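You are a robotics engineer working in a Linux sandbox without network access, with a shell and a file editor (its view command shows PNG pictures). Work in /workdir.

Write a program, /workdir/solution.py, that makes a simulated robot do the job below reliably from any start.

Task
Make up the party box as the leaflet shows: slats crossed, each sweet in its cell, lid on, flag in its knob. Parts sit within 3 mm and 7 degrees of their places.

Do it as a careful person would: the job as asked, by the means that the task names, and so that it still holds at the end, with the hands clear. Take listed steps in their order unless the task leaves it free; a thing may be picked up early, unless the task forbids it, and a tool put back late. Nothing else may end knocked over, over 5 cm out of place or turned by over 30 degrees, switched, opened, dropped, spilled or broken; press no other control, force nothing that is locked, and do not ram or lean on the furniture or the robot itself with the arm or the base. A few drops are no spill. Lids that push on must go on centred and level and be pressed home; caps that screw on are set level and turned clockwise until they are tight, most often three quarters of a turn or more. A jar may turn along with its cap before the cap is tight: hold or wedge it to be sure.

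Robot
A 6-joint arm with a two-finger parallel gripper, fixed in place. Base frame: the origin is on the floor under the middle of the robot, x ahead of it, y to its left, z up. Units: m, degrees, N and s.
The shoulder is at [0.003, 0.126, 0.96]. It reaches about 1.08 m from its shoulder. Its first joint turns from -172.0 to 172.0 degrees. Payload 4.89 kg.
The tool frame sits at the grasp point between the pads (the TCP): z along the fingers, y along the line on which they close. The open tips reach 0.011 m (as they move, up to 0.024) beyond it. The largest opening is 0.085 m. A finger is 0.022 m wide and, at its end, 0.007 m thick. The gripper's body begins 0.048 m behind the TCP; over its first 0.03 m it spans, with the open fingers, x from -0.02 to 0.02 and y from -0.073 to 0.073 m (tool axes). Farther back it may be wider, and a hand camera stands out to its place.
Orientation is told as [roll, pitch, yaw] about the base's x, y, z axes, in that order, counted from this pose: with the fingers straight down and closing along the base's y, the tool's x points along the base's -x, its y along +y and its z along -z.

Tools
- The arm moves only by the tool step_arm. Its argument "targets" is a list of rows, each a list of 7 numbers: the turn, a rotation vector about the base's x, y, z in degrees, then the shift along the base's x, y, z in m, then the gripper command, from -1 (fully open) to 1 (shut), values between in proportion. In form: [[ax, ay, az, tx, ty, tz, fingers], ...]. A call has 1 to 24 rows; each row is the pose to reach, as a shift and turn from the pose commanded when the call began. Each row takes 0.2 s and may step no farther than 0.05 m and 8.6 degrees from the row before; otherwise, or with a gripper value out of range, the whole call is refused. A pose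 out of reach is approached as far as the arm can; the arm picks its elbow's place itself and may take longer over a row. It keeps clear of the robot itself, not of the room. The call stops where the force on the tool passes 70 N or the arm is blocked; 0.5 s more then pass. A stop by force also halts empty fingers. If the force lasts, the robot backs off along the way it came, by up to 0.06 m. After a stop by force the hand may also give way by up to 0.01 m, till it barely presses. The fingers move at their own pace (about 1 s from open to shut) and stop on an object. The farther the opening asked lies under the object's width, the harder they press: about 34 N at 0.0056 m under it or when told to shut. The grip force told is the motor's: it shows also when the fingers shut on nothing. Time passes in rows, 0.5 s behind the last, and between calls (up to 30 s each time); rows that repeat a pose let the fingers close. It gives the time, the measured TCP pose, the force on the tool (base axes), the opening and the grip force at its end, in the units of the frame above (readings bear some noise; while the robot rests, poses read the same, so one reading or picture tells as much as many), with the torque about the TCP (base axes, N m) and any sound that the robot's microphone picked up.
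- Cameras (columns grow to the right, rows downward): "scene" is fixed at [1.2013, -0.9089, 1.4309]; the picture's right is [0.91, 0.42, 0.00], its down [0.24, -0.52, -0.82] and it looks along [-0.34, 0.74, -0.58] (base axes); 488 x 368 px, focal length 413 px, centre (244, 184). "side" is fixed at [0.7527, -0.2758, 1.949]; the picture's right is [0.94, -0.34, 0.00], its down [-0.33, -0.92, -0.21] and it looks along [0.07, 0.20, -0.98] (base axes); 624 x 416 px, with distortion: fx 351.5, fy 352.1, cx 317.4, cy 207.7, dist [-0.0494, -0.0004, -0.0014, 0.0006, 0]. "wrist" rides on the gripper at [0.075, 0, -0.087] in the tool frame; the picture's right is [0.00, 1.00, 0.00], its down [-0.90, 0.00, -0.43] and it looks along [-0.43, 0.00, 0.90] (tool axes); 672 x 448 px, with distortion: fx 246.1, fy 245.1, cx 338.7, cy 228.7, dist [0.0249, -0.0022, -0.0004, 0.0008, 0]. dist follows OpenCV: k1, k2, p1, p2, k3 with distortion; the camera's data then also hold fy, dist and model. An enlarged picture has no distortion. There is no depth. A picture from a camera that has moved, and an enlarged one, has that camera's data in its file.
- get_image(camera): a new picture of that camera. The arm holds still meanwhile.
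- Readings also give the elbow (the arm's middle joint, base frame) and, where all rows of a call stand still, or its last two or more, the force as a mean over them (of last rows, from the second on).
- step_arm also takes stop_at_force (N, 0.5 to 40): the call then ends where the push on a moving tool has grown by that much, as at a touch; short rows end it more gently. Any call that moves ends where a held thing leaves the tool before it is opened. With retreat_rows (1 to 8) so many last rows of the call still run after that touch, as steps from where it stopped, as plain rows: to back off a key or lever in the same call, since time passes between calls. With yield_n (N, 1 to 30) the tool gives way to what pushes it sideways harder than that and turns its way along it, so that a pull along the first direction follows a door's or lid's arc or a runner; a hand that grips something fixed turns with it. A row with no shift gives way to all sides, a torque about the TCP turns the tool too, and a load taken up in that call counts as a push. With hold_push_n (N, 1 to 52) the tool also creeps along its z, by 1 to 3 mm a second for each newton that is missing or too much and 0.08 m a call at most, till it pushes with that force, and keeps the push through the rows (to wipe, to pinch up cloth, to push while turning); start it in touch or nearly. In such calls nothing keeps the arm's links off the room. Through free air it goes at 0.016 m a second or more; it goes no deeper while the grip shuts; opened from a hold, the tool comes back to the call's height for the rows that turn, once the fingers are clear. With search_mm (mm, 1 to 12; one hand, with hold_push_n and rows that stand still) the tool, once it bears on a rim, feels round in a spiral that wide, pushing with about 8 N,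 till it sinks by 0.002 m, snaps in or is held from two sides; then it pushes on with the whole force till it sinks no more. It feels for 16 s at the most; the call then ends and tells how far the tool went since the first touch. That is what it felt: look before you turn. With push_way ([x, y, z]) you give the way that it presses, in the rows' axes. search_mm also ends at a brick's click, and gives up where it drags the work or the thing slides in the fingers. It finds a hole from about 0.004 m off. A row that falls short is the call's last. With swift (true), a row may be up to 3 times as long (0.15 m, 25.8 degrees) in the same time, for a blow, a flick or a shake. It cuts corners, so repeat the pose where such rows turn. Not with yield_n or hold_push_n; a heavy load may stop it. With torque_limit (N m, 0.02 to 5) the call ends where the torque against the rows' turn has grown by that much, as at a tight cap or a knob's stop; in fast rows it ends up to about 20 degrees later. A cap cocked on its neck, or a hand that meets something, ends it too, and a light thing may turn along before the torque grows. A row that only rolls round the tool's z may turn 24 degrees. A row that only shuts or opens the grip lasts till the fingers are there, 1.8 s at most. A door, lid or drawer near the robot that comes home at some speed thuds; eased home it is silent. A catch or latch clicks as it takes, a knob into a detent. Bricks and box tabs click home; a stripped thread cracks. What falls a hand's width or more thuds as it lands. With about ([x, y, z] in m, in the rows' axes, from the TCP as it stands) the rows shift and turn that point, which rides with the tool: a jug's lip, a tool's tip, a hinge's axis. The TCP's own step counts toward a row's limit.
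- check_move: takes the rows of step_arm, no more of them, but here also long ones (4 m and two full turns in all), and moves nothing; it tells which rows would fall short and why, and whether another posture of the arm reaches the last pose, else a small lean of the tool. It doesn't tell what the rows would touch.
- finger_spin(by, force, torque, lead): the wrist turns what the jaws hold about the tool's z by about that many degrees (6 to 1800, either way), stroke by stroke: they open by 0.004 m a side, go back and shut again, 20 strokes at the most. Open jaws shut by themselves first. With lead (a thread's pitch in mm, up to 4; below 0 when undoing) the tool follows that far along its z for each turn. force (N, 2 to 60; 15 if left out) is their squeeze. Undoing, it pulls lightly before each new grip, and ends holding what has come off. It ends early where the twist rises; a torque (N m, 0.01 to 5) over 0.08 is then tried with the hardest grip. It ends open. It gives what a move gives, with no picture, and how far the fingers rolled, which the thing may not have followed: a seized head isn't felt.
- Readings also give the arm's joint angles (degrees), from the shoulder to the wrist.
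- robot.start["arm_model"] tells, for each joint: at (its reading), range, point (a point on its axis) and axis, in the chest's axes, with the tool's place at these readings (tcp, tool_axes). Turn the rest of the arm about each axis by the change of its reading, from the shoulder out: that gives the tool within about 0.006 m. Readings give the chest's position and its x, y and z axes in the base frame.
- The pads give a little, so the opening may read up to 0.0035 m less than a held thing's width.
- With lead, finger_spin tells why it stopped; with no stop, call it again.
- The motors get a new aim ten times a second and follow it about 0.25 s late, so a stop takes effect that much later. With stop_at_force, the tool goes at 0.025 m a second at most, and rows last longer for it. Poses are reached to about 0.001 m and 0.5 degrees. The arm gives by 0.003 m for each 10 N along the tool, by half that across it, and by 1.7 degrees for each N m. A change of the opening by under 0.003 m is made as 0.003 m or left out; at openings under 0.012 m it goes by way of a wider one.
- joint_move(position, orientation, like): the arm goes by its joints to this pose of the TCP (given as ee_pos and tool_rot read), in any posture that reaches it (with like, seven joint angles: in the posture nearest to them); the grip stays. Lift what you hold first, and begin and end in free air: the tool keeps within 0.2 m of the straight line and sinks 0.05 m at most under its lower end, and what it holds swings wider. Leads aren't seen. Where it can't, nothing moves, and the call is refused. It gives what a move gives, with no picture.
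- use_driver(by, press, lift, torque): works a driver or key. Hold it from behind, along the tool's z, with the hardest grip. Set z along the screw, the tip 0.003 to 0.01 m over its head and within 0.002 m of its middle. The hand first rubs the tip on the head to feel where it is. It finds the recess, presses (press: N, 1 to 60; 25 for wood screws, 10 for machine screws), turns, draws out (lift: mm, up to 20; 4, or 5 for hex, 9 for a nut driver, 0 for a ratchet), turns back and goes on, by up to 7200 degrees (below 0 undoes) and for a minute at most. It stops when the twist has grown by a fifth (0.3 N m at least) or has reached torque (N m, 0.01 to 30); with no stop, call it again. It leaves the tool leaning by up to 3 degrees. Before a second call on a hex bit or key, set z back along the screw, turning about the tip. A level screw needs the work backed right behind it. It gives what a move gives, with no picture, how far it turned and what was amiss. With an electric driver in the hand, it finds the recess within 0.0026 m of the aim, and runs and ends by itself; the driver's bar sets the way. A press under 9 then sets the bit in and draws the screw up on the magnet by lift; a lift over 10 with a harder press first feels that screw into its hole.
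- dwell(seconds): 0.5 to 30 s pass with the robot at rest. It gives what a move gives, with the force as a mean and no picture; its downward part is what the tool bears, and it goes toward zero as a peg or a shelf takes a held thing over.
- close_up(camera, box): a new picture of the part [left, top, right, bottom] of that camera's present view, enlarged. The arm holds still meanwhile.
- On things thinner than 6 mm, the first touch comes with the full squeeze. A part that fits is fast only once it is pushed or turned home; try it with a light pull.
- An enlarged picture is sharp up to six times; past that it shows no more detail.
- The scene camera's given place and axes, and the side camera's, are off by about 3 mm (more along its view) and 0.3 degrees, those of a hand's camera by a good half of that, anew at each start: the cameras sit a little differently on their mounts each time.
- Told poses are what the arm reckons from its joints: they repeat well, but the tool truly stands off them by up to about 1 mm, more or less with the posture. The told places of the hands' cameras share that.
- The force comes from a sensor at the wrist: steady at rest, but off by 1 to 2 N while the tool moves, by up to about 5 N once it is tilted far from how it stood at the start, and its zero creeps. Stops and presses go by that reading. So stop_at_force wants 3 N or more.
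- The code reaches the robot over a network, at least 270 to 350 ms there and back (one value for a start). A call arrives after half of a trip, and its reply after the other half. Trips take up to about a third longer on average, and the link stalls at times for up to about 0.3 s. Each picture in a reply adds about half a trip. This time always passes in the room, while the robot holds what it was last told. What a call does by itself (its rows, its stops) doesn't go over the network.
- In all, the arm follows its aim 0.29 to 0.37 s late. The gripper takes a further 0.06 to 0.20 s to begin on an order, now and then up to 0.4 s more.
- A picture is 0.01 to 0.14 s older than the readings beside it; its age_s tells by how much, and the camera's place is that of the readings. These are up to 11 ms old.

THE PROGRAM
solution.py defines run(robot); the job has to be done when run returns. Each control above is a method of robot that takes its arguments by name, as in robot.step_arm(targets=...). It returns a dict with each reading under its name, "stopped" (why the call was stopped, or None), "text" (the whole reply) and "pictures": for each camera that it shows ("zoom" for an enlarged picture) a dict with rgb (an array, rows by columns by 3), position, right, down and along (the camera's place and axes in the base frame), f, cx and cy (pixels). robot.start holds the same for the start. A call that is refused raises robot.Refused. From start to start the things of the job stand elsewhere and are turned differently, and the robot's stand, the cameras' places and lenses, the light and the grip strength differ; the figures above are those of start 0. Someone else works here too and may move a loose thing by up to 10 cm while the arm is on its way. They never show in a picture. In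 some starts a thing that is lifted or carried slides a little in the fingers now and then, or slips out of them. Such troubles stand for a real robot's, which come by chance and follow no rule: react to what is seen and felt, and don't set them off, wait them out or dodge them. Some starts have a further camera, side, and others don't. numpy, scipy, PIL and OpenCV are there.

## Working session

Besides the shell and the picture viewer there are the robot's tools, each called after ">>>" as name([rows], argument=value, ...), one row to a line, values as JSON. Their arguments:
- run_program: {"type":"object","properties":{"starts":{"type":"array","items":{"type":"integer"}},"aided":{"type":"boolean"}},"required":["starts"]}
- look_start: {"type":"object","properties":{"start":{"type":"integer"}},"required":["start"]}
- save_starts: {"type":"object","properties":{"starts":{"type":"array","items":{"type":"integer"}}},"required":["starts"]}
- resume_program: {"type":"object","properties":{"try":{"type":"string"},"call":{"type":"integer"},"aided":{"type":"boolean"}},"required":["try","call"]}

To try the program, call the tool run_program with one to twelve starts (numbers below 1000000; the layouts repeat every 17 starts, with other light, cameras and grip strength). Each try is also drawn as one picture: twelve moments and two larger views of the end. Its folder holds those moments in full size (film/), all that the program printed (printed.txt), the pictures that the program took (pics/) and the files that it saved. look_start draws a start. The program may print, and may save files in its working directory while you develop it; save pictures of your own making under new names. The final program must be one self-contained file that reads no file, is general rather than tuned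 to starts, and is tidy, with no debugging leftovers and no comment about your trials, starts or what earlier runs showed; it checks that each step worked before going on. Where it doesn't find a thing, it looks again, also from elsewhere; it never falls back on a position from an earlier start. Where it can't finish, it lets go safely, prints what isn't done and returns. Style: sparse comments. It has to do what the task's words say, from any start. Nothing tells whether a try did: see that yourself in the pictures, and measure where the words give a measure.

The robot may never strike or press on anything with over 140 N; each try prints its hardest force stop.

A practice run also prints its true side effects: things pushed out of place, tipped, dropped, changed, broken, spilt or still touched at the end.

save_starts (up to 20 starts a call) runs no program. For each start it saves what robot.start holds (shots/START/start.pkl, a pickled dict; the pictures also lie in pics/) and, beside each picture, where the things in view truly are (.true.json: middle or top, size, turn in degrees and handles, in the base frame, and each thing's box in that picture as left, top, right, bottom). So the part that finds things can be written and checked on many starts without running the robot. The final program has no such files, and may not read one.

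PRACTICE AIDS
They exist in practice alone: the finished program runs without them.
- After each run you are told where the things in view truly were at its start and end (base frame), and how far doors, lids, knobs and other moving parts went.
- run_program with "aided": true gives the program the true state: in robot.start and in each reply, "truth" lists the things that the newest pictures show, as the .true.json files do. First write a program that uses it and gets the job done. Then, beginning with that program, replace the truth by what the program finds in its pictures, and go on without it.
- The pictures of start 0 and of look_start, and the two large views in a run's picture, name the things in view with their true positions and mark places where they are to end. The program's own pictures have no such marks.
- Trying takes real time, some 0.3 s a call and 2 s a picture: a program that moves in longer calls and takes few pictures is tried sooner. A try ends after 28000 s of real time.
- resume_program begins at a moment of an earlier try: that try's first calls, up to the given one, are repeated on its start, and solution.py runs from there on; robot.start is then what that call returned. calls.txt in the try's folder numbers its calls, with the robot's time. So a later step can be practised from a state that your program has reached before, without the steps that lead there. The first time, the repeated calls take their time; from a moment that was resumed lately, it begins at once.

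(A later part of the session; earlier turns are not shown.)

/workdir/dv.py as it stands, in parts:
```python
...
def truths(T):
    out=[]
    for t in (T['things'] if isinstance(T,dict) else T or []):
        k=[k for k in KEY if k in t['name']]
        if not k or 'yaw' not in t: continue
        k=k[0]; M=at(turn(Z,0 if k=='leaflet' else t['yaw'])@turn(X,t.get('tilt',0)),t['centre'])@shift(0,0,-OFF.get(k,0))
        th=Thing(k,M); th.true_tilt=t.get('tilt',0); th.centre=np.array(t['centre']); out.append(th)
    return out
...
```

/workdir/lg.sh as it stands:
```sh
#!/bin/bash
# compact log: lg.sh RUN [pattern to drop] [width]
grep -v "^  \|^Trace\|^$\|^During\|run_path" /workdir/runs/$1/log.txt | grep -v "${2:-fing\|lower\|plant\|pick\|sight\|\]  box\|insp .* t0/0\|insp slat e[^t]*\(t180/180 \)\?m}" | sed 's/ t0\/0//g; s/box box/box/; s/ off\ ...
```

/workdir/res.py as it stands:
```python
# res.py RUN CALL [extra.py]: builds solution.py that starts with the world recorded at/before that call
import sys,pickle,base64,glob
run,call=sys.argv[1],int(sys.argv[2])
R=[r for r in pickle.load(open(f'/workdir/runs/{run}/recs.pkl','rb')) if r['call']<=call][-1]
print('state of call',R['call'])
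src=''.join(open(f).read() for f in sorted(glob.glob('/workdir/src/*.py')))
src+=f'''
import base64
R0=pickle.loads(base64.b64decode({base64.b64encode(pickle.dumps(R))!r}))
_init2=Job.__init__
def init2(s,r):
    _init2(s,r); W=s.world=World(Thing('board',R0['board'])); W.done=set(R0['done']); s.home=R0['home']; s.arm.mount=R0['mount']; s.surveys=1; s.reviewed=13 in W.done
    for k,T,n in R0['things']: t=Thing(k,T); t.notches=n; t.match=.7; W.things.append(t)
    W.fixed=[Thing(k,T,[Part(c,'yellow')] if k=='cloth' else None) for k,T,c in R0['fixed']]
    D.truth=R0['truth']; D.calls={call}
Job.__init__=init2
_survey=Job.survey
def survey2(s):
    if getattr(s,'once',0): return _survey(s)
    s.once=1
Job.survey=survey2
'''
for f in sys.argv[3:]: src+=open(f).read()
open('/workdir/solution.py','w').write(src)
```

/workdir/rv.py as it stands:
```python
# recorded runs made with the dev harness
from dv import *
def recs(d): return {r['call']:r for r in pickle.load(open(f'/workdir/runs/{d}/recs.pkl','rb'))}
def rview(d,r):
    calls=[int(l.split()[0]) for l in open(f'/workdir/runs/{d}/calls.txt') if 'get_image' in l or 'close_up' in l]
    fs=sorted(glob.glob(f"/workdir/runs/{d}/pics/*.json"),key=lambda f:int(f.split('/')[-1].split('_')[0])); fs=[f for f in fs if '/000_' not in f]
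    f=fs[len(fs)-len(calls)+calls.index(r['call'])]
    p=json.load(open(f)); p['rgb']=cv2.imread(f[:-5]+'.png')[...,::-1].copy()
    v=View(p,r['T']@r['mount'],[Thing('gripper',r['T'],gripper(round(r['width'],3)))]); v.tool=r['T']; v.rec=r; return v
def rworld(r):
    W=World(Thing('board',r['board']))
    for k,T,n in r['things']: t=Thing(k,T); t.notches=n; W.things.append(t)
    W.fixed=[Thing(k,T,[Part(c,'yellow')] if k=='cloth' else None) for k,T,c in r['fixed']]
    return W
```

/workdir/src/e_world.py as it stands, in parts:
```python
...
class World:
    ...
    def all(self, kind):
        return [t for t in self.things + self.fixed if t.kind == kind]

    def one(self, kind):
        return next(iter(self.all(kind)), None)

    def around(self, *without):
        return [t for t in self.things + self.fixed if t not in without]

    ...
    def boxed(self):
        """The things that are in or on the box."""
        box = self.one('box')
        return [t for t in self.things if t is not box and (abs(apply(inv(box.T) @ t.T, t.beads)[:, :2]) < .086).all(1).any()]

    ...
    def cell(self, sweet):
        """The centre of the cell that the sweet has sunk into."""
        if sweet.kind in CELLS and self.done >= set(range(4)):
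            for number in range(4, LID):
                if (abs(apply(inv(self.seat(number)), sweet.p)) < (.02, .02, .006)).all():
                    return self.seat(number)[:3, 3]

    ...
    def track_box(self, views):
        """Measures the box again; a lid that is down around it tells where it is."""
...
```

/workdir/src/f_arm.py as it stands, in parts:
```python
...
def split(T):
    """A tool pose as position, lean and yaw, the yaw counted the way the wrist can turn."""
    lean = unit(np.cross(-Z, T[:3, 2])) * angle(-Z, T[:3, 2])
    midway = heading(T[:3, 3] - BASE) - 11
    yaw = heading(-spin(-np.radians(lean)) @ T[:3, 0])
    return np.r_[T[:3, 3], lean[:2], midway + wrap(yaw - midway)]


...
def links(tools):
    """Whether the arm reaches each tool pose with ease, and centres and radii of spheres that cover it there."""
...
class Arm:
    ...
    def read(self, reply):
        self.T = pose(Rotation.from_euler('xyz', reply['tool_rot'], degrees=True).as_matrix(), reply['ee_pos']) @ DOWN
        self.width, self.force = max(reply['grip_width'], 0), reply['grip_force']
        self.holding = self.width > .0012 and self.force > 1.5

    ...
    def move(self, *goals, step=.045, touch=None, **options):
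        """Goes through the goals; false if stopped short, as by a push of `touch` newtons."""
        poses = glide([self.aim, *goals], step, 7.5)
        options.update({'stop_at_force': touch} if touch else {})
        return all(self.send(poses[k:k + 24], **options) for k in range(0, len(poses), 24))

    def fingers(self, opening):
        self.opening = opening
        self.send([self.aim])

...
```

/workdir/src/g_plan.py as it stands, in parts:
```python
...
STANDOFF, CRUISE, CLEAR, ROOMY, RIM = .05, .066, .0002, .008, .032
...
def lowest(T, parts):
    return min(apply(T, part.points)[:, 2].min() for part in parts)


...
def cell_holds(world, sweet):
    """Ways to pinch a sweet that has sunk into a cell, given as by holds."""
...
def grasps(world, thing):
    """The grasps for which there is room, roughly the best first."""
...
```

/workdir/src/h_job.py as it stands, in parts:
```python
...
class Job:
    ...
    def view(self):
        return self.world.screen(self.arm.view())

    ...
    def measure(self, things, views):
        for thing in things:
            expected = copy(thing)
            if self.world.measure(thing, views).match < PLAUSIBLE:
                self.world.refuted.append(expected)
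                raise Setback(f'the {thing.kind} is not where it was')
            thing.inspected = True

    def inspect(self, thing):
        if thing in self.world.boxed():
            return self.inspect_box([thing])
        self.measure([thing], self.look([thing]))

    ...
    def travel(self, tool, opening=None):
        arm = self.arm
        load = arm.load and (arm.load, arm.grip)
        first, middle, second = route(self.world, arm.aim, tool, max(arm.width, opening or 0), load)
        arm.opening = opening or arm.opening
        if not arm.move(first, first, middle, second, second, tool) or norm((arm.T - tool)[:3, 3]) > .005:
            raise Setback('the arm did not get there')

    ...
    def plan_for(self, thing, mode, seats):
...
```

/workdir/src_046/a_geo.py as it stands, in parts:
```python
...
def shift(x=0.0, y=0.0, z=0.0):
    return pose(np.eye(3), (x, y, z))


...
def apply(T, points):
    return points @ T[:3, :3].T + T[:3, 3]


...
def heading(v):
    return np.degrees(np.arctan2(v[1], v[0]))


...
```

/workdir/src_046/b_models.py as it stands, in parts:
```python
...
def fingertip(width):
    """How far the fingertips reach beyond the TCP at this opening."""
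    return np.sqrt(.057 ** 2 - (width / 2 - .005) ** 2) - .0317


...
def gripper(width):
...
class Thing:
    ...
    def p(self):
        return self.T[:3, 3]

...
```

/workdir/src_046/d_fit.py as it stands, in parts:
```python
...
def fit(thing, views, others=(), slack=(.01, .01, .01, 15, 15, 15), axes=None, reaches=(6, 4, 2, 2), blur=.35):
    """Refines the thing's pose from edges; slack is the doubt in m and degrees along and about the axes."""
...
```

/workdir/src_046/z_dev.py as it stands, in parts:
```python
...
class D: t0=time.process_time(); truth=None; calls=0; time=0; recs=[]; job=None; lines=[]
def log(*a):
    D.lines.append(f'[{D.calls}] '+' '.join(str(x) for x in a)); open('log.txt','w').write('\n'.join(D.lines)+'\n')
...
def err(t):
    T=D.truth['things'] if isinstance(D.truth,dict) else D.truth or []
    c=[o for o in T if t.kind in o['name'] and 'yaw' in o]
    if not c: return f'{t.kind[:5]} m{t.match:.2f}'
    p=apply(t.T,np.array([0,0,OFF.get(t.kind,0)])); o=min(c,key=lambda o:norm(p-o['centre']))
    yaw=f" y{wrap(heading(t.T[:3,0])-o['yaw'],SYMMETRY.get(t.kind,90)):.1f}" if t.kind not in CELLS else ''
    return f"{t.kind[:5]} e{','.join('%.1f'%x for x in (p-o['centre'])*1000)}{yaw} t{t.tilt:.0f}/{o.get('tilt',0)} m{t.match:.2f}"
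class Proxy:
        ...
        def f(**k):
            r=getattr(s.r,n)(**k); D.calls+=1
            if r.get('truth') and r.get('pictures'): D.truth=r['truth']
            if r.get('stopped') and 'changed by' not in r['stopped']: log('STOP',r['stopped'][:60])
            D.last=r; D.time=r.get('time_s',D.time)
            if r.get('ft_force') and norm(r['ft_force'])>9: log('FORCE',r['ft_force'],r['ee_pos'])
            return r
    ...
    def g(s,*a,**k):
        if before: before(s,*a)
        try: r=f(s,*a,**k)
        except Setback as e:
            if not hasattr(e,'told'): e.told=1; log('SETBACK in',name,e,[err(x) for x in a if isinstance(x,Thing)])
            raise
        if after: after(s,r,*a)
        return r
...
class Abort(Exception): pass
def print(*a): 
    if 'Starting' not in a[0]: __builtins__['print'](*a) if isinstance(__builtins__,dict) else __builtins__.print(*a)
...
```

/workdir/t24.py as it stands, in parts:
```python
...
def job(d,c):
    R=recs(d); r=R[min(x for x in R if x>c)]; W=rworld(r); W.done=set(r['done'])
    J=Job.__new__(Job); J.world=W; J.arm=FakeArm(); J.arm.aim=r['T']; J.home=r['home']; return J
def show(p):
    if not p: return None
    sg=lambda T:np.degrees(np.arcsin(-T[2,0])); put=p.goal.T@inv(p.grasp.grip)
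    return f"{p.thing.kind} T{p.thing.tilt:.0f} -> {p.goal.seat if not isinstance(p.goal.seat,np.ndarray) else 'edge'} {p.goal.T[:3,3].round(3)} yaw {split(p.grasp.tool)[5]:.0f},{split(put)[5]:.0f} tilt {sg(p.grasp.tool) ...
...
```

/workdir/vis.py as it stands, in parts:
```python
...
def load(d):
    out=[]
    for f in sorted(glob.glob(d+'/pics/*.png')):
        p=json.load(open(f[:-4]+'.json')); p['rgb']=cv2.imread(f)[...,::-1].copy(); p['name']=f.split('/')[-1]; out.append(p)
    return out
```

```bash
cd /workdir; ./lg.sh 049_start36 | grep -v "survey 17" | cut -c1-150 | head -60
```

```text
[25] calib [-0.4  1.  -0.4] board z 0.7522 box e0.1,-0.3,0.2 y-0.1 m0.89
[35] == slat [0.81  0.105 0.765] T0 -> 0 [ 0.903 -0.23   0.77 ] yaw -0,90 c1.0
[58] == slat [0.81  0.064 0.765] T0 -> 1 [ 0.846 -0.229  0.77 ] yaw -0,90 c1.1
[65] STOP stopped in row 5: the held thing left the tool; the commande
[90]  insp slat e-0.1,-0.4,1.0 y0.3 t90/90 m0.93 n3.7
[90] == slat [0.815 0.029 0.754] T90 -> edge [ 0.666 -0.55   0.756] yaw 6,90 c11.9
[111]  insp slat e1.1,0.2,-1.8 y-0.0 t29/34 m0.86 n1.5
[121] == slat [0.81  0.185 0.764] T180 -> None [0.965 0.089 0.764] yaw -0,-20 c6.4
[128] INJECT drop slat [0.9   0.119 0.844]
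[154]  insp slat e-0.0,0.2,1.0 y-0.1 t36/34 m0.84 n1.8
[159]  insp slat e-0.3,-0.3,0.1 y0.0 t118/119 m0.92 n3.9
[164] == slat [0.81  0.145 0.765] T180 -> None [0.844 0.049 0.764] yaw -0,160 c9.1
[171] INJECT drop slat [0.845 0.074 0.844]
[198]  insp slat e0.2,0.4,0.3 y-0.2 t35/35 m0.93 n2.3
[203]  insp slat e0.4,-0.3,0.9 y0.1 t115/110 m0.89 n4.1
[208]  insp slat e-0.7,-0.3,0.9 y0.0 t118/119 m0.93 n3.9
[208] == slat [0.847 0.064 0.759] T115 -> None [0.864 0.029 0.76 ] yaw -38,2 c21.2
[220] SETBACK in grip the slat could not be gripped ['slat e0.4,-0.3,0.9 y0.1 t115/110 m0.89']
[245]  insp slat e0.0,0.1,0.7 y-0.1 t36/35 m0.91 n0.9
[250]  insp slat e-0.3,0.3,1.1 y-0.4 t90/90 m0.92 n4.5
[250] == slat [0.847 0.063 0.754] T90 -> edge [0.79  0.212 0.756] yaw 142,180 c11.6
[272]  insp slat e0.2,0.4,0.2 y-0.2 t19/19 m0.89 n2.9
[272] == slat [0.789 0.211 0.752] T19 -> 1 [ 0.847 -0.23   0.77 ] yaw -0,-90 c3.1
[294]  insp slat e-0.2,-0.3,-0.4 y-0.1 t116/119 m0.90 n2.8
[294] == slat [0.901 0.116 0.759] T116 -> edge [0.85  0.212 0.756] yaw -8,3 tilt 16,14 c19.4
[307] SETBACK in grip the slat could not be gripped ['slat e-0.2,-0.3,-0.4 y-0.1 t116/119 m0.90']
[333]  insp slat e0.1,0.3,-1.0 y-0.6 t118/120 m0.90 n3.3
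[338]  insp slat e-0.0,0.1,-0.2 y0.0 t45/43 m0.86 n0.7
[338] == drag slat e-0.0,0.1,-0.2 y0.0 t45/43 m0.86
[343] SETBACK in drag the slat had to be drawn clear ['slat e-0.0,0.1,-0.2 y0.0 t45/43 m0.86']
[369]  insp slat e-0.4,0.1,-0.0 y-0.5 t119/120 m0.91 n3.0
[374]  insp slat e0.4,-0.1,1.1 y0.4 t90/90 m0.89 n0.6
[374] == drag slat e0.4,-0.1,1.1 y0.4 t90/90 m0.89
[379] SETBACK in drag the slat had to be drawn clear ['slat e0.4,-0.1,1.1 y0.4 t90/90 m0.89']
[405]  insp slat e-0.1,0.1,0.6 y-0.5 t117/120 m0.89 n3.7
[405] == slat [0.901 0.115 0.76 ] T117 -> edge [0.82  0.212 0.756] yaw -8,-0 c15.2
[408] SETBACK in grip the slat has moved ['slat e49.9,-14.9,1.6 y6.5 t117/114 m0.89']
[434]  insp slat e-0.2,-0.1,0.6 y0.0 t114/114 m0.91 n2.7
[434] == slat [0.851 0.13  0.759] T114 -> edge [0.85  0.212 0.756] yaw -15,-4 tilt -16,-14 c18.6
[446] SETBACK in grip the slat could not be gripped ['slat e-0.2,-0.1,0.6 y0.0 t114/114 m0.91']
[453] SETBACK in travel no clear way for the arm []
[471]  insp slat e0.0,0.3,1.0 y-0.6 t101/99 m0.91 n2.8
[471] == slat [0.85  0.126 0.76 ] T101 -> edge [0.85  0.212 0.756] yaw 164,180 tilt -2,0 c10.4
[478] INJECT drop slat [0.83  0.171 0.832]
[497] SETBACK in travel the arm did not get there []
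[523]  insp slat e0.6,0.0,0.5 y0.3 t87/90 m0.92 n2.5
[523] == slat [0.851 0.155 0.76 ] T87 -> edge [0.82  0.212 0.756] yaw -10,-0 tilt 4,-0 c9.3
[535] SETBACK in grip the slat could not be gripped ['slat e0.6,0.0,0.5 y0.3 t87/90 m0.92']
[542] SETBACK in travel no clear way for the arm []
[560]  insp slat e0.1,-0.4,0.6 y0.4 t90/90 m0.92 n3.0
[560] == slat [0.85  0.156 0.761] T90 -> edge [0.82  0.212 0.756] yaw -10,-0 tilt 4,-0 c11.5
[572] SETBACK in grip the slat could not be gripped ['slat e0.1,-0.4,0.6 y0.4 t90/90 m0.92']
[598]  insp slat e-0.3,0.0,0.8 y0.3 t88/90 m0.92 n2.4
[598] == slat [0.85  0.154 0.761] T88 -> edge [0.82  0.212 0.756] yaw -10,-0 tilt 4,-0 c14.1
[618]  insp slat e-0.4,6.7,-8.6 y0.0 t20/90 m0.71 n1.2
[623]  insp slat e0.1,-0.1,0.7 y0.4 t90/90 m0.92 n2.8
[623] == drag slat e0.1,-0.1,0.7 y0.4 t90/90 m0.92
[628] SETBACK in drag the slat had to be drawn clear ['slat e0.1,-0.1,0.7 y0.4 t90/90 m0.92']
[655]  insp slat e0.1,-0.1,1.9 y0.4 t90/90 m0.91 n3.5
[655] == slat [ 0.629 -0.551  0.743] T90 -> edge [ 0.666 -0.58   0.756] yaw -90,90 c10.8
```

```bash
cd /workdir; awk -F'[][]' '$2>=519 && $2<=592' runs/049_start40/log.txt | grep -v "fing" | cut -c1-150; echo; awk -F'[][]' '$2>=90 && $2<=121 || $2>=208 && $2<=220 || $2>=294 && $2<=307 || $2>=434 && $2<=453|| $2>=523 && $2<=542|| $2>=560 && $2<=572' runs/049_start36/log.txt | cut -c1-130
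```

```text
[519] survey 16 slat 0.72 | slat 0.68 | slat 0.69 | slat 0.70 | choc 0.69 | choc 0.77 | choc 0.71 | choc 0.67 | coco 0.48 | coco 0.46 | stra 0.66 | fu
[524]  box box e-0.6,0.3,0.4 y0.1 t0/0 m0.89 lid e0.0,0.6,-0.1 y0.1 t3/3 m0.69 off13:-21.4,-115.3,31.5 TRUE -20.0,-116.0,32.0
[524] == lid [ 0.853 -0.295  0.789] T3 -> 13 [ 0.874 -0.18   0.758] yaw 126,135 tilt 3,0 w0.024 c-3.3 t=1372
[529]  pick lid e0.0,0.6,-0.1 y0.1 t3/3 m0.69 w 0.0234 19.7
[532]  sight lid e-2.0,1.1,2.7 y-16.0 t0/5 m0.27 d [0. 0. 0.] 0.0 box e-0.6,0.3,0.4 y0.1 t0/0 m0.89
[534]  lower 27.8 [-0.3, -2.8, -0.2]
[537]  sight lid e0.5,-0.4,0.9 y-16.5 t0/1 m0.26 d [0. 0. 0.] 0.0 box e-0.6,0.3,0.4 y0.1 t0/0 m0.89
[539]  lower 26.2 [-0.7, -2.8, 0.0]
[542]  sight lid e-0.2,0.3,-0.1 y-17.0 t0/0 m0.24 d [0. 0. 0.] 0.0 box e-0.6,0.3,0.4 y0.1 t0/0 m0.89
[544]  lower 25.0 [0.2, -1.9, -0.6]
[547]  sight lid e-0.8,-0.2,-0.5 y-19.4 t4/2 m0.26 d [0. 0. 0.] 0.0 box e-0.6,0.3,0.4 y0.1 t0/0 m0.89
[548]  lower -1.4 [-0.6, -2.8, -1.0]
[550] SETBACK in carry_out the lid does not go in []
[567] survey 17 slat 0.72 | slat 0.68 | slat 0.69 | slat 0.70 | choc 0.69 | choc 0.77 | choc 0.71 | choc 0.67 | coco 0.48 | coco 0.46 | stra 0.66 | fu
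[572]  box box e-0.6,0.3,0.4 y0.1 t0/0 m0.89 lid e-0.5,0.7,-0.5 y0.3 t7/7 m0.69 off13:-15.5,-111.5,19.4 TRUE -17.0,-116.0,20.0
[572] == lid [ 0.859 -0.291  0.777] T7 -> 13 [ 0.874 -0.18   0.758] yaw 71,60 tilt 7,0 w0.024 c-3.2 t=1480
[577]  pick lid e-0.5,0.7,-0.5 y0.3 t7/7 m0.69 w 0.0234 19.9
[580]  sight lid e-0.2,-0.6,0.0 y-0.4 t0/0 m0.64 d [ 0.1  0.  -0. ] -0.3 box e-0.6,0.3,0.4 y0.1 t0/0 m0.89
[582]  lower -0.0 [-1.3, -0.9, 6.2]
[589]  box box e-0.2,0.7,0.4 y0.1 t0/0 m0.89 lid e-0.2,0.8,-0.3 y0.1 t0/0 m0.74 off13:0.0,0.0,-0.7 TRUE 0.0,0.0,0.0

[90]  insp slat e-0.1,-0.4,1.0 y0.3 t90/90 m0.93 n3.7
[90] == slat [0.815 0.029 0.754] T90 -> edge [ 0.666 -0.55   0.756] yaw 6,90 tilt -0,0 w0.024 c11.9 t=278
[95]  fing 0.0190 0.024 17.7
[95]  pick slat e-0.1,-0.4,1.0 y0.3 t90/90 m0.93 w 0.024 17.7
[99]  lower 0.3 [1.2, 1.7, -2.2]
[111]  insp slat e1.1,0.2,-1.8 y-0.0 t29/34 m0.86 n1.5
[116]  insp slat e0.3,-0.0,0.2 y-0.0 t180/180 m0.88 n1.6
[121]  insp slat e0.0,-0.1,0.7 y-0.1 t180/180 m0.87 n2.4
[121] == slat [0.81  0.185 0.764] T180 -> None [0.965 0.089 0.764] yaw -0,-20 tilt 0,0 w0.003 c6.4 t=386
[208]  insp slat e-0.7,-0.3,0.9 y0.0 t118/119 m0.93 n3.9
[208] == slat [0.847 0.064 0.759] T115 -> None [0.864 0.029 0.76 ] yaw -38,2 tilt -0,-0 w0.023 c21.2 t=771
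[220] SETBACK in grip the slat could not be gripped ['slat e0.4,-0.3,0.9 y0.1 t115/110 m0.89']
[294]  insp slat e-0.2,-0.3,-0.4 y-0.1 t116/119 m0.90 n2.8
[294] == slat [0.901 0.116 0.759] T116 -> edge [0.85  0.212 0.756] yaw -8,3 tilt 16,14 w0.023 c19.4 t=1050
[307] SETBACK in grip the slat could not be gripped ['slat e-0.2,-0.3,-0.4 y-0.1 t116/119 m0.90']
[434]  insp slat e-0.2,-0.1,0.6 y0.0 t114/114 m0.91 n2.7
[434] == slat [0.851 0.13  0.759] T114 -> edge [0.85  0.212 0.756] yaw -15,-4 tilt -16,-14 w0.023 c18.6 t=1564
[446] SETBACK in grip the slat could not be gripped ['slat e-0.2,-0.1,0.6 y0.0 t114/114 m0.91']
[453] SETBACK in travel no clear way for the arm []
[523]  insp slat e0.6,0.0,0.5 y0.3 t87/90 m0.92 n2.5
[523] == slat [0.851 0.155 0.76 ] T87 -> edge [0.82  0.212 0.756] yaw -10,-0 tilt 4,-0 w0.024 c9.3 t=1878
[535] SETBACK in grip the slat could not be gripped ['slat e0.6,0.0,0.5 y0.3 t87/90 m0.92']
[542] SETBACK in travel no clear way for the arm []
[560]  insp slat e0.1,-0.4,0.6 y0.4 t90/90 m0.92 n3.0
[560] == slat [0.85  0.156 0.761] T90 -> edge [0.82  0.212 0.756] yaw -10,-0 tilt 4,-0 w0.024 c11.5 t=1990
[572] SETBACK in grip the slat could not be gripped ['slat e0.1,-0.4,0.6 y0.4 t90/90 m0.92']
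```

```bash
cd /workdir; ./lg.sh 049_start36 | grep -v "survey 17" | cut -c1-120 | sed -n '61,100p'; cat t21.py
```

```text
[676]  insp slat e0.3,0.2,0.6 y-0.1 t157/155 m0.84 n0.7
[676] == slat [ 0.668 -0.58   0.752] T157 -> 2 [ 0.875 -0.202  0.77 ] yaw -90,-0 c3.3
[699]  insp slat e-1.0,3.9,-9.1 y0.1 t49/90 m0.58 n0.8
[699] == drag slat e-1.0,3.9,-9.1 y0.1 t49/90 m0.58
[705] SETBACK in drag the slat had to be drawn clear ['slat e-1.0,3.9,-9.1 y0.1 t49/90 m0.58']
[731]  insp slat e-0.5,0.2,0.1 y-0.1 t135/136 m0.89 n0.6
[731] == drag slat e-0.5,0.2,0.1 y-0.1 t135/136 m0.89
[736] SETBACK in drag the slat had to be drawn clear ['slat e-0.5,0.2,0.1 y-0.1 t135/136 m0.89']
[752] survey 16 leaf 0.51 | lid 0.51 | slat 0.75 T135 | choc 0.67 T110 | fudg 0.51
[759] SETBACK in travel no clear way for the arm []
[777]  insp slat e-0.6,-0.1,1.1 y-0.1 t135/133 m0.89 n0.8
[777] == drag slat e-0.6,-0.1,1.1 y-0.1 t135/133 m0.89
[782] SETBACK in drag the slat had to be drawn clear ['slat e-0.6,-0.1,1.1 y-0.1 t135/133 m0.89']
[806]  insp slat e-0.5,-0.1,0.7 y-0.0 t90/90 m0.93 n4.0
[806] == drag slat e-0.5,-0.1,0.7 y-0.0 t90/90 m0.93
[811] SETBACK in drag the slat had to be drawn clear ['slat e-0.5,-0.1,0.7 y-0.0 t90/90 m0.93']
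[836]  insp slat e0.4,-0.2,1.5 y0.2 t90/90 m0.90 n3.5
[836] == drag slat e0.4,-0.2,1.5 y0.2 t90/90 m0.90
[841] SETBACK in drag the slat had to be drawn clear ['slat e0.4,-0.2,1.5 y0.2 t90/90 m0.90']
[866]  insp slat e0.2,0.2,1.8 y0.2 t90/90 m0.92 n4.3
[866] == slat [0.764 0.242 0.743] T90 -> edge [0.82  0.212 0.756] yaw 0,-0 c8.9
[878] SETBACK in grip the slat could not be gripped ['slat e0.2,0.2,1.8 y0.2 t90/90 m0.92']
[903]  insp slat e0.1,0.3,2.0 y0.2 t90/90 m0.92 n3.7
[903] == slat [0.764 0.242 0.743] T90 -> edge [0.82  0.212 0.756] yaw 0,-0 c11.6
[910] INJECT drop slat [0.805 0.231 0.83 ]
[937]  insp slat e0.6,0.3,0.4 y-0.4 t120/121 m0.88 n1.4
[937] == drag slat e0.6,0.3,0.4 y-0.4 t120/121 m0.88
[943] SETBACK in drag the slat had to be drawn clear ['slat e0.6,0.3,0.4 y-0.4 t120/121 m0.88']
[950] SETBACK in travel no clear way for the arm []
[967]  insp slat e0.7,-0.1,1.7 y-0.2 t90/90 m0.91 n4.3
[967] == drag slat e0.7,-0.1,1.7 y-0.2 t90/90 m0.91
[972] SETBACK in drag the slat had to be drawn clear ['slat e0.7,-0.1,1.7 y-0.2 t90/90 m0.91']
[997]  insp slat e-0.2,-0.2,1.9 y0.0 t90/90 m0.91 n3.2
[997] == drag slat e-0.2,-0.2,1.9 y0.0 t90/90 m0.91
[1002] SETBACK in drag the slat had to be drawn clear ['slat e-0.2,-0.2,1.9 y0.0 t90/90 m0.91']
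[1002] Traceback (most recent call last):
[1002] END [0, 1, 2] t 3619.6 cpu 1443
from rv import *
import sys
# survey views: crops around given points  RUN:CALL:x,y,z
rows=[]
for a in sys.argv[1:]:
    d,c,p=a.split(':'); R=recs(d); cs=sorted(x for x in R if x<=int(c))[-7:]; V=[rview(d,R[x]) for x in cs]; p=np.array(eval(p))
    rows.append(np.hstack([crop(v,im,p,.04,120) for v in V for im in (v.rgb[...,::-1].copy(),cls(v))]))
cv2.imwrite('v/a.png',np.vstack(rows))
```

```bash
cd /workdir; cat runs/04[89]_*/log.txt | grep " sight " | awk '{k=$3; for(i=4;i<=NF;i++) if($i ~ /^m[01]\./){m=substr($i,2); break}; b=int(m*10); c[k" "b]++} END{for(x in c) print x,c[x]}' | sort | tr '\n' ';'; cat > t31.py <<'E'
from t24 import *
J=job('049_start36',111); W=J.world
s=min(W.all('slat'),key=lambda t:norm(t.p-(.666,-.55,.75))); print(s.p,s.tilt,[ (t.kind,t.p.round(3)) for t in W.around(s) if norm(t.p-s.p)<.25])
G=list(grasps(W,s)); print(len(G),[(round(float(g.cost),1),g.width) for g in G][:10]); print(show(J.plan_for(s,'seat',{1})))
J=job('049_start36',523); W=J.world
s=min(W.all('slat'),key=lambda t:norm(t.p-(.851,.155,.76))); print(s.T,[ (t.kind,t.p.round(4)) for t in W.around(s) if norm(t.p-s.p)<.06])
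R=recs('049_start36'); r=R[min(x for x in R if x>523)]; print(r['call'],r['T'],r['width']); v=rview('049_start36',r)
r2=R[min(x for x in R if x>560)]; v2=rview('049_start36',r2)
r3=R[min(x for x in R if x>294)]; v3=rview('049_start36',r3)
r4=R[min(x for x in R if x>866)]; v4=rview('049_start36',r4)
cv2.imwrite('v/a.png',np.vstack([np.hstack([v.rgb,v2.rgb]),np.hstack([v3.rgb,v4.rgb])])[...,::-1])
E
python t31.py
```

```text
choco 7 15;choco 8 25;cocon 5 1;cocon 6 9;cocon 7 9;flag 4 3;flag 5 15;flag 6 5;fudge 5 5;fudge 6 15;in 6 1;in 7 2;lid 2 4;lid 6 6;lid 7 4;slat 4 3;slat 5 13;slat 6 25;slat 7 7;straw 6 1;straw 7 8;straw 8 2;[ 0.6681 -0.5508  0.7492] 29.065272372592084 [('lid', array([ 0.824, -0.584,  0.754])), ('flag', array([ 0.76 , -0.39 ,  0.754])), ('stand', array([ 0.76 , -0.391,  0.752]))]
0 []
None
[[ 0.9831  0.0776  0.1656  0.8506]
 [-0.1687  0.036   0.985   0.155 ]
 [ 0.0705 -0.9963  0.0485  0.7605]
 [ 0.      0.      0.      1.    ]] [('rack', array([0.8117, 0.1442, 0.7642])), ('rack', array([0.8116, 0.1843, 0.7642]))]
525 [[-0.9833  0.163   0.0803  0.8445]
 [ 0.1663  0.9854  0.036   0.1521]
 [-0.0732  0.0487 -0.9961  0.8342]
 [ 0.      0.      0.      1.    ]] 0.0393
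```

View /workdir/v/a.png

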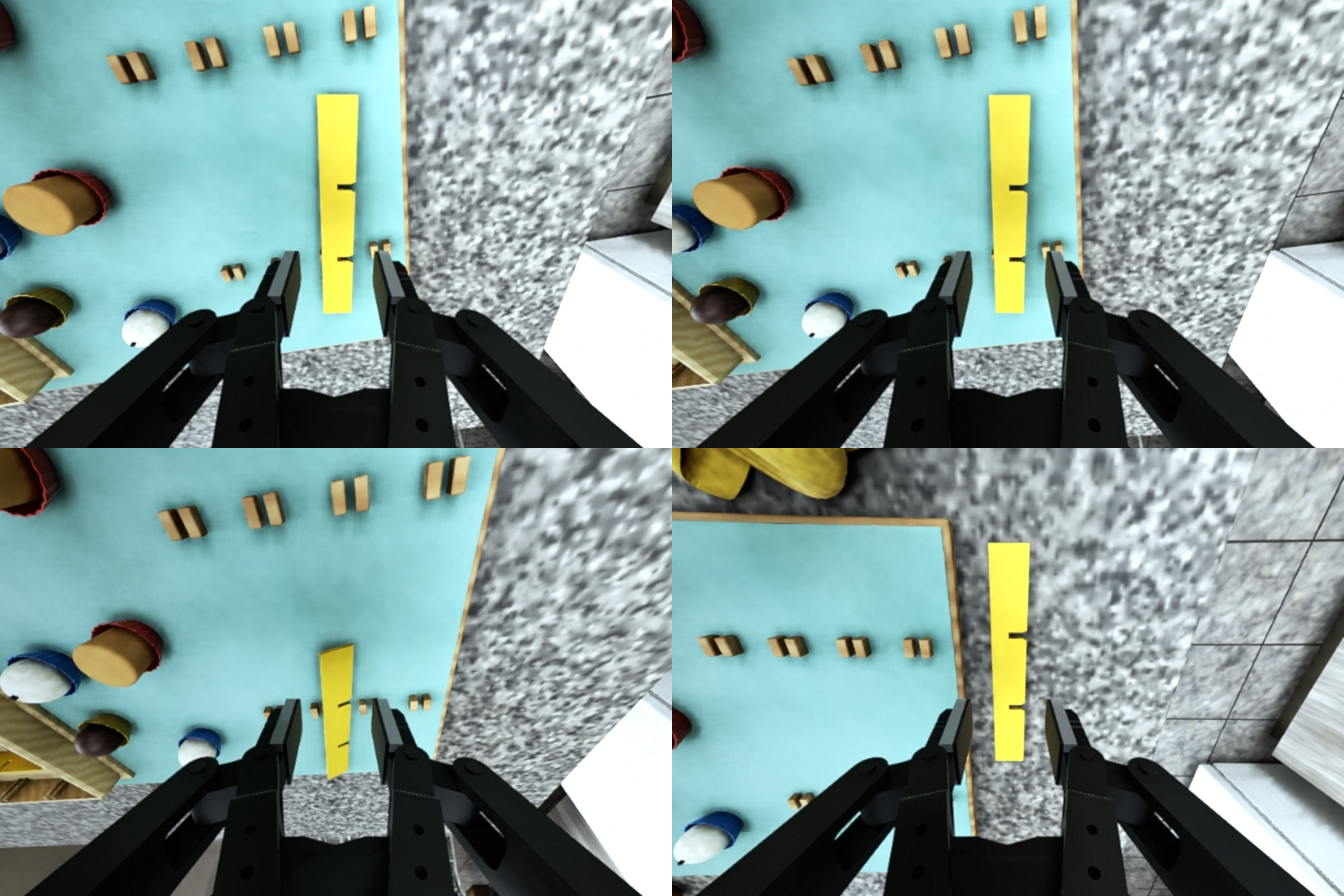

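```bash
cd /workdir; cat > tx.py <<'E'
def probe(s):
    W=s.world; A=s.arm; t=min(W.all('slat'),key=lambda t:norm(t.p-(.851,.155,.76)))
    s.inspect(t); p=s.plan_for(t,'upright',{2,3}); g=p.grasp
    s.travel(g.tool@shift(0,0,-STANDOFF),g.opening)
    for d in (0,.002,.004):
        A.fingers(g.opening); ok=A.move(shift(0,0,-d)@g.tool,step=.006,touch=5)
        log('down',d,ok,(A.T-g.tool)[:3,3],'tip',lowest(A.T,gripper(.024)),t.p,D.last['ft_force'])
        A.fingers(.019); log('closed',A.width,A.force,D.last['ft_force'],(A.T-g.tool)[:3,3]); A.view([230,200,450,346]); log(err(t))
    raise Abort()
Job.work=probe
E
python res.py 049_start36 555 tx.py
```

```text
state of call 555
```

>>> resume_program(try="049_start36", call=555, aided=true)

```text
start 36: the program ran to its end; ended at 2008 s after 18 calls; force stops 0; side effects: sweets slat3 is still touched; picture: runs/050_start36/film.png
truly, at the start (base frame, m): divider slat middle [0.81, 0.065, 0.764], turned 180.0 degrees; divider slat middle [0.81, 0.105, 0.764], turned 180.0 degrees; divider slat middle [0.81, 0.145, 0.764], turned 180.0 degrees; divider slat middle [0.81, 0.185, 0.764], turned 180.0 degrees; chocolate sweet middle [0.917, -0.379, 0.769], turned -96.0 degrees; chocolate sweet middle [0.88, -0.088, 0.769], turned -117.0 degrees; chocolate sweet middle [0.693, -0.058, 0.769], turned 76.0 degrees; chocolate sweet middle [1.046, -0.149, 0.757], turned 69.0 degrees; coconut sweet middle [0.91, -0.015, 0.769], turned 142.0 degrees; coconut sweet middle [0.813, -0.077, 0.769], turned 8.0 degrees; peanut fudge middle [0.798, 0.0, 0.768], turned -163.0 degrees; peanut fudge middle [0.71, 0.006, 0.768], turned 166.0 degrees; strawberry sweet middle [0.719, -0.127, 0.769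], turned -93.0 degrees; window lid middle [0.825, -0.584, 0.785], turned 162.0 degrees; little flag middle [0.76, -0.393, 0.794], turned 90.0 degrees; sweets leaflet middle [0.56, -0.23, 0.873], turned 90.0 degrees
truly, at the end (base frame, m): divider slat middle [0.641, -0.581, 0.741], turned -90.0 degrees; divider slat middle [0.903, -0.23, 0.77], turned -90.0 degrees; divider slat middle [0.846, -0.23, 0.77], turned -90.0 degrees; divider slat middle [0.85, 0.156, 0.76], turned 170.0 degrees; chocolate sweet middle [0.917, -0.379, 0.769], turned -96.0 degrees; chocolate sweet middle [0.88, -0.088, 0.769], turned -117.0 degrees; chocolate sweet middle [0.693, -0.058, 0.769], turned 76.0 degrees; chocolate sweet middle [1.046, -0.149, 0.757], turned 69.0 degrees; coconut sweet middle [0.91, -0.015, 0.769], turned 143.0 degrees; coconut sweet middle [0.813, -0.077, 0.769], turned 8.0 degrees; peanut fudge middle [0.798, -0.003, 0.768], turned -163.0 degrees; peanut fudge middle [0.71, 0.006, 0.768], turned 166.0 degrees; strawberry sweet middle [0.719, -0.127, 0.769], turned -93.0 degrees; window lid middle [0.825, -0.584, 0.785], turned 162.0 degrees; little flag middle [0.76, -0.394, 0.794], turned 90.0 degrees; yellow t-shirt middle [0.562, 0.146, 0.772], its own corners (two of the hem, then the upper outer ends) [[0.641, 0.15, 0.741], [0.569, 0.142, 0.741], [0.513, 0.244, 0.741], [0.617, 0.069, 0.741]], the middle of its top edge [0.478, 0.169, 0.745], 20% lying open
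```

```bash
cd /workdir; cat runs/050_start36/log.txt | grep -v "^  \|Trace" | cut -c1-170; ls runs/050_start36/pics | tail -6; python - <<'E'
import glob,cv2,numpy as np
fs=sorted(glob.glob('/workdir/runs/050_start36/pics/*zoom*.png'))[-3:]
cv2.imwrite('/workdir/v/a.png',np.hstack([cv2.resize(cv2.imread(f),(540,360)) for f in fs]))
E
```

```text
[560]  insp slat e0.4,-0.5,0.9 y0.4 t88/90 m0.90 n3.1
[563] down 0 True [0.0006 0.0004 0.0001] tip 0.7586373690445649 [0.8504 0.1555 0.7609] [0.8, 0.9, 0.0]
[564] closed 0.0192 0.6 [0.3, 1.1, 0.4] [0.0006 0.0003 0.0005]
[565] slat e0.4,-0.5,0.9 y0.4 t88/89 m0.90
[567] down 0.002 True [-0.0003 -0.0004 -0.0018] tip 0.7567373690445649 [0.8504 0.1555 0.7609] [1.0, 0.6, 0.3]
[568] closed 0.0192 0.2 [1.1, 0.6, 0.1] [-0.0003 -0.0004 -0.0018]
[569] slat e-0.6,-1.5,-0.1 y0.4 t88/107 m0.90
[571] down 0.004 True [-0.0002 -0.0005 -0.0037] tip 0.7548373690445649 [0.8504 0.1555 0.7609] [1.1, 1.2, 0.3]
[572]  fing 0.0190 0.024 18.6
[572] closed 0.024 18.6 [0.8, 1.6, 1.7] [ 0.0003  0.0003 -0.0037]
[573] slat e0.4,-0.5,0.9 y0.4 t88/91 m0.90
<run_path>.Abort

[573] END [0, 1] t 2007.3 cpu 3
622_zoom.json
622_zoom.png
626_zoom.json
626_zoom.png
630_zoom.json
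630_zoom.png
```

View /workdir/v/a.png

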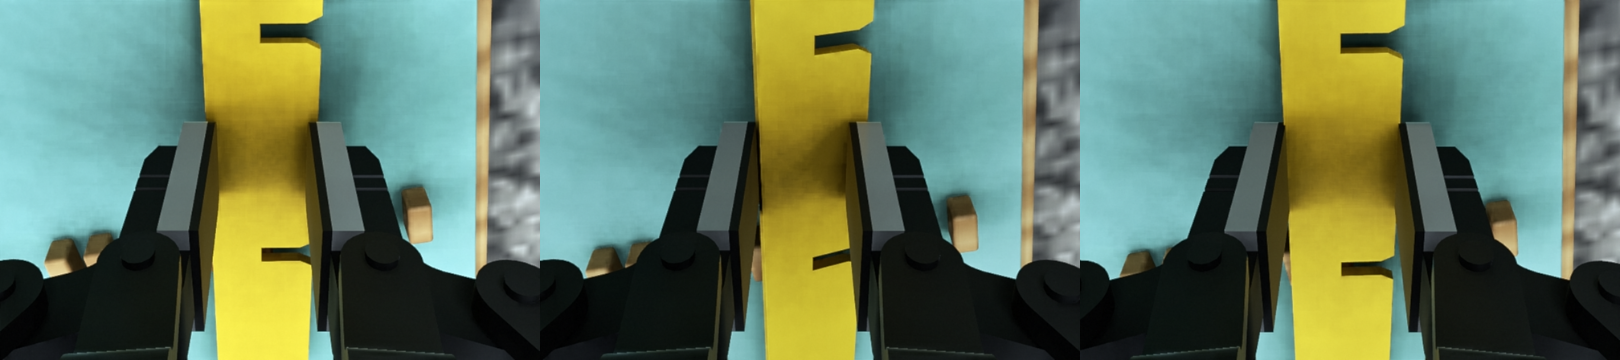

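```bash
cd /workdir; for d in runs/048_* runs/049_start{46,35,39,40}; do echo -n "$(basename $d) "; grep "off14" $d/log.txt | tail -1 | sed 's/.*flag e/e/' | tr '\n' ' '; grep -c "== straighten" $d/log.txt; done; cat > t32.py <<'E'
from t24 import *
J=job('049_start47',353); W=J.world; W.missed=[]
s=[t for t in W.all('chocolate') if t.tilt>50 and t in W.boxed()][0]; print(s.p,s.tilt,heading(s.T[:3,2]),W.cell(s),W.one('leaflet').p)
H=list(cell_holds(W,s)); tools=np.array([f@shift(0,0,dp-fingertip(w)) for c,f,dp,w,T in H]); print('reach',links(tools)[0].sum(),len(H))
G=list(grasps(W,s)); print(len(G)); print(show(J.plan_for(s,'upright',{4,5})),show(J.plan_for(s,'move',{4,5})))
E
python t32.py
```

```text
048_start38 e-0.2,-0.2,-0.4 y0.2 t2/1 m0.89 off14:0.5,0.0,0.2 TRUE 0.0,-2.0,0.0 0
048_start43 e-0.3,-0.8,0.3 y0.6 t2/2 m0.89 off14:0.2,-0.4,0.2 TRUE 1.0,0.0,0.0 1
048_start45 e0.5,1.0,1.5 y-0.1 t1/1 m0.87 off14:-0.1,-0.4,-0.0 TRUE 2.0,0.0,0.0 4
048_start48 e0.0,-0.4,0.3 y-0.1 t2/2 m0.88 off14:-0.6,-0.2,-0.1 TRUE 1.0,0.0,0.0 1
048_start49 e0.3,0.4,-0.0 y-0.5 t2/1 m0.88 off14:-0.6,-0.0,0.1 TRUE 1.0,2.0,0.0 2
048_start50 e-0.1,-0.2,0.1 y-0.5 t2/2 m0.90 off14:-0.6,-0.3,-0.1 TRUE 1.0,0.0,0.0 1
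049_start46 e0.4,0.2,0.7 y0.1 t1/1 m0.89 off14:-0.3,-0.2,0.2 TRUE 0.0,-1.0,0.0 0
049_start35 e-0.4,-0.5,0.4 y-0.4 t1/1 m0.86 off14:0.0,0.1,-0.3 TRUE 2.0,2.0,0.0 2
049_start39 e-0.0,0.6,0.4 y-0.1 t2/2 m0.91 off14:0.1,0.3,-0.2 TRUE 1.0,-3.0,0.0 0
049_start40 e0.2,0.1,0.5 y-0.7 t1/1 m0.90 off14:-0.4,-0.2,0.1 TRUE -1.0,-1.0,0.0 0
[ 0.9847 -0.0804  0.7758] 106.3887981543283 79.08296819055735 [ 0.9834 -0.0833  0.775 ] [ 0.5723 -0.5829  0.7407]
reach 0 96
0
None None
```

```bash
cd /workdir; cat > t33.py <<'E'
from rv import *
import re,sys
for d in sorted(glob.glob('/workdir/runs/048_*')+[f'/workdir/runs/049_start{k}' for k in (46,35,39,40)]):
    d=d.split('/')[-1]; R=recs(d)
    for c in [int(m) for m in re.findall(r'^\[(\d+)\]  box.*off14',open(f'/workdir/runs/{d}/log.txt').read(),re.M)][-2:]:
        cs=sorted(x for x in R if x<=c)[-2:]; V=[rview(d,R[x]) for x in cs]; W=rworld(R[cs[0]]); W.done=set(range(14))
        lid,flag,box=W.one('lid'),W.one('flag'),W.one('box'); W.track_box(V); W.measure(flag,V)
        tr={t.kind:t.centre for x in cs for t in truths(R[x]['truth'])}
        out=[]
        for off in ((0,0),(.001,-.001)):
            b=copy(box); b.T=shift(*off)@b.T; fit(b,V,W.around(box),(.002,.002,.0001,0,0,1),reaches=(3,2,2),blur=.1); out.append(((lid.p-b.p)[:2]*1000).round(1))
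        fm=apply(flag.T,flag.middle)
        print(d[4:],c,'lid-box',*out,'true',((tr['lid']-tr['box'])[:2]*1000).round(0) if 'box' in tr else '','m%.2f'%b.match,'flag-lid',((fm-lid.p)[:2]*1000).round(1),'true',((tr['flag']-tr['lid'])[:2]*1000).round(0))
E
python t33.py
```

```text
start38 416 lid-box [-0.3 -0.7] [-0.5 -1.3] true [0. 0.] m0.38 flag-lid [ 0.4 -1.3] true [ 0. -2.]
start43 444 lid-box [-0.7  0.9] [-0.8  1.1] true [1. 1.] m0.25 flag-lid [-1.1  2.9] true [-1.  3.]
start43 459 lid-box [-0.3 -0.3] [-1.   0.6] true [1. 1.] m0.24 flag-lid [-0.2 -1.6] true [ 0. -1.]
start45 451 lid-box [0.9 0.7] [0.9 1. ] true [2. 1.] m0.37 flag-lid [ 0.7 -2.7] true [ 1. -3.]
start45 466 lid-box [0.9 0.7] [0.9 0.9] true [2. 1.] m0.40 flag-lid [-0.1 -1.1] true [ 0. -1.]
start48 452 lid-box [0.4 0.3] [-0.3  0.7] true [1. 1.] m0.32 flag-lid [-0.9  3.1] true [-1.  3.]
start48 467 lid-box [0.1 0.7] [0.1 1.5] true [1. 1.] m0.40 flag-lid [-0.2 -1.5] true [ 0. -1.]
start49 477 lid-box [ 0.6 -0.1] [ 0.6 -0. ] true [1. 1.] m0.30 flag-lid [-1.5 -2.7] true [-1. -3.]
start49 492 lid-box [1.1 0.8] [1.1 1. ] true [2. 1.] m0.29 flag-lid [-0.9  1.1] true [-1.  1.]
start50 407 lid-box [ 0.2 -0.2] [0.2 1.6] true [1. 0.] m0.31 flag-lid [-1.1  2.9] true [-1.  3.]
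start50 422 lid-box [0.5 0.5] [0.4 1.3] true [1. 1.] m0.32 flag-lid [-0.4 -1.4] true [ 0. -1.]
start35 777 lid-box [1.2 0.8] [1.2 0.9] true [2. 1.] m0.56 flag-lid [-0.8 -2.5] true [-1. -2.]
start35 792 lid-box [ 1.  -0.3] [ 0.9 -0.4] true [2. 0.] m0.56 flag-lid [-0.1  1.1] true [0. 2.]
start39 709 lid-box [1.4 0.9] [1.4 1.4] true [ 1. -1.] m0.37 flag-lid [-0.1 -1.3] true [ 0. -2.]
start40 612 lid-box [-1.2  0.3] [-1.2  0.8] true [0. 0.] m0.28 flag-lid [-0.4 -1.3] true [-1. -1.]
start46 585 lid-box [ 0.2 -0.2] [0.1 1.7] true [1. 0.] m0.27 flag-lid [-0.4 -1.1] true [-1. -1.]
```

```bash
cd /workdir; ls start0/pics runs/048_start38/film; python - <<'E'
import json,glob
f=glob.glob('/workdir/shots/0/pics/*side*true.json') or glob.glob('/workdir/shots/*/pics/*true.json')
d=json.load(open(f[0])); print(type(d), d.keys() if isinstance(d,dict) else len(d))
T=d['things'] if isinstance(d,dict) else d
print({k:v for k,v in d.items() if k!='things'} if isinstance(d,dict) else '')
print([t['name'] for t in T]); print([t for t in T if 'box' in t['name'] or 'flag' in t['name']])
E
```

```text
runs/048_start38/film:
00_0s.png
01_28s.png
02_100s.png
03_129s.png
04_171s.png
05_219s.png
06_310s.png
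07_396s.png
08_490s.png
09_612s.png
10_864s.png
11_1014s.png

start0/pics:
000_scene.json
000_scene.png
000_side.json
000_side.png
000_wrist.json
000_wrist.png
<class 'dict'> dict_keys(['time_s', 'things'])
{'time_s': 0.0}
['divider slat', 'divider slat', 'divider slat', 'divider slat', 'chocolate sweet', 'chocolate sweet', 'chocolate sweet', 'chocolate sweet', 'coconut sweet', 'coconut sweet', 'peanut fudge', 'peanut fudge', 'strawberry sweet', 'window lid', 'little flag', 'yellow t-shirt']
[{'name': 'little flag', 'centre': [0.71, -0.293, 0.794], 'size': [0.038, 0.004, 0.085], 'yaw': 90.0, 'tilt': 3, 'foot_top_z': [0.751, 0.838]}]
```

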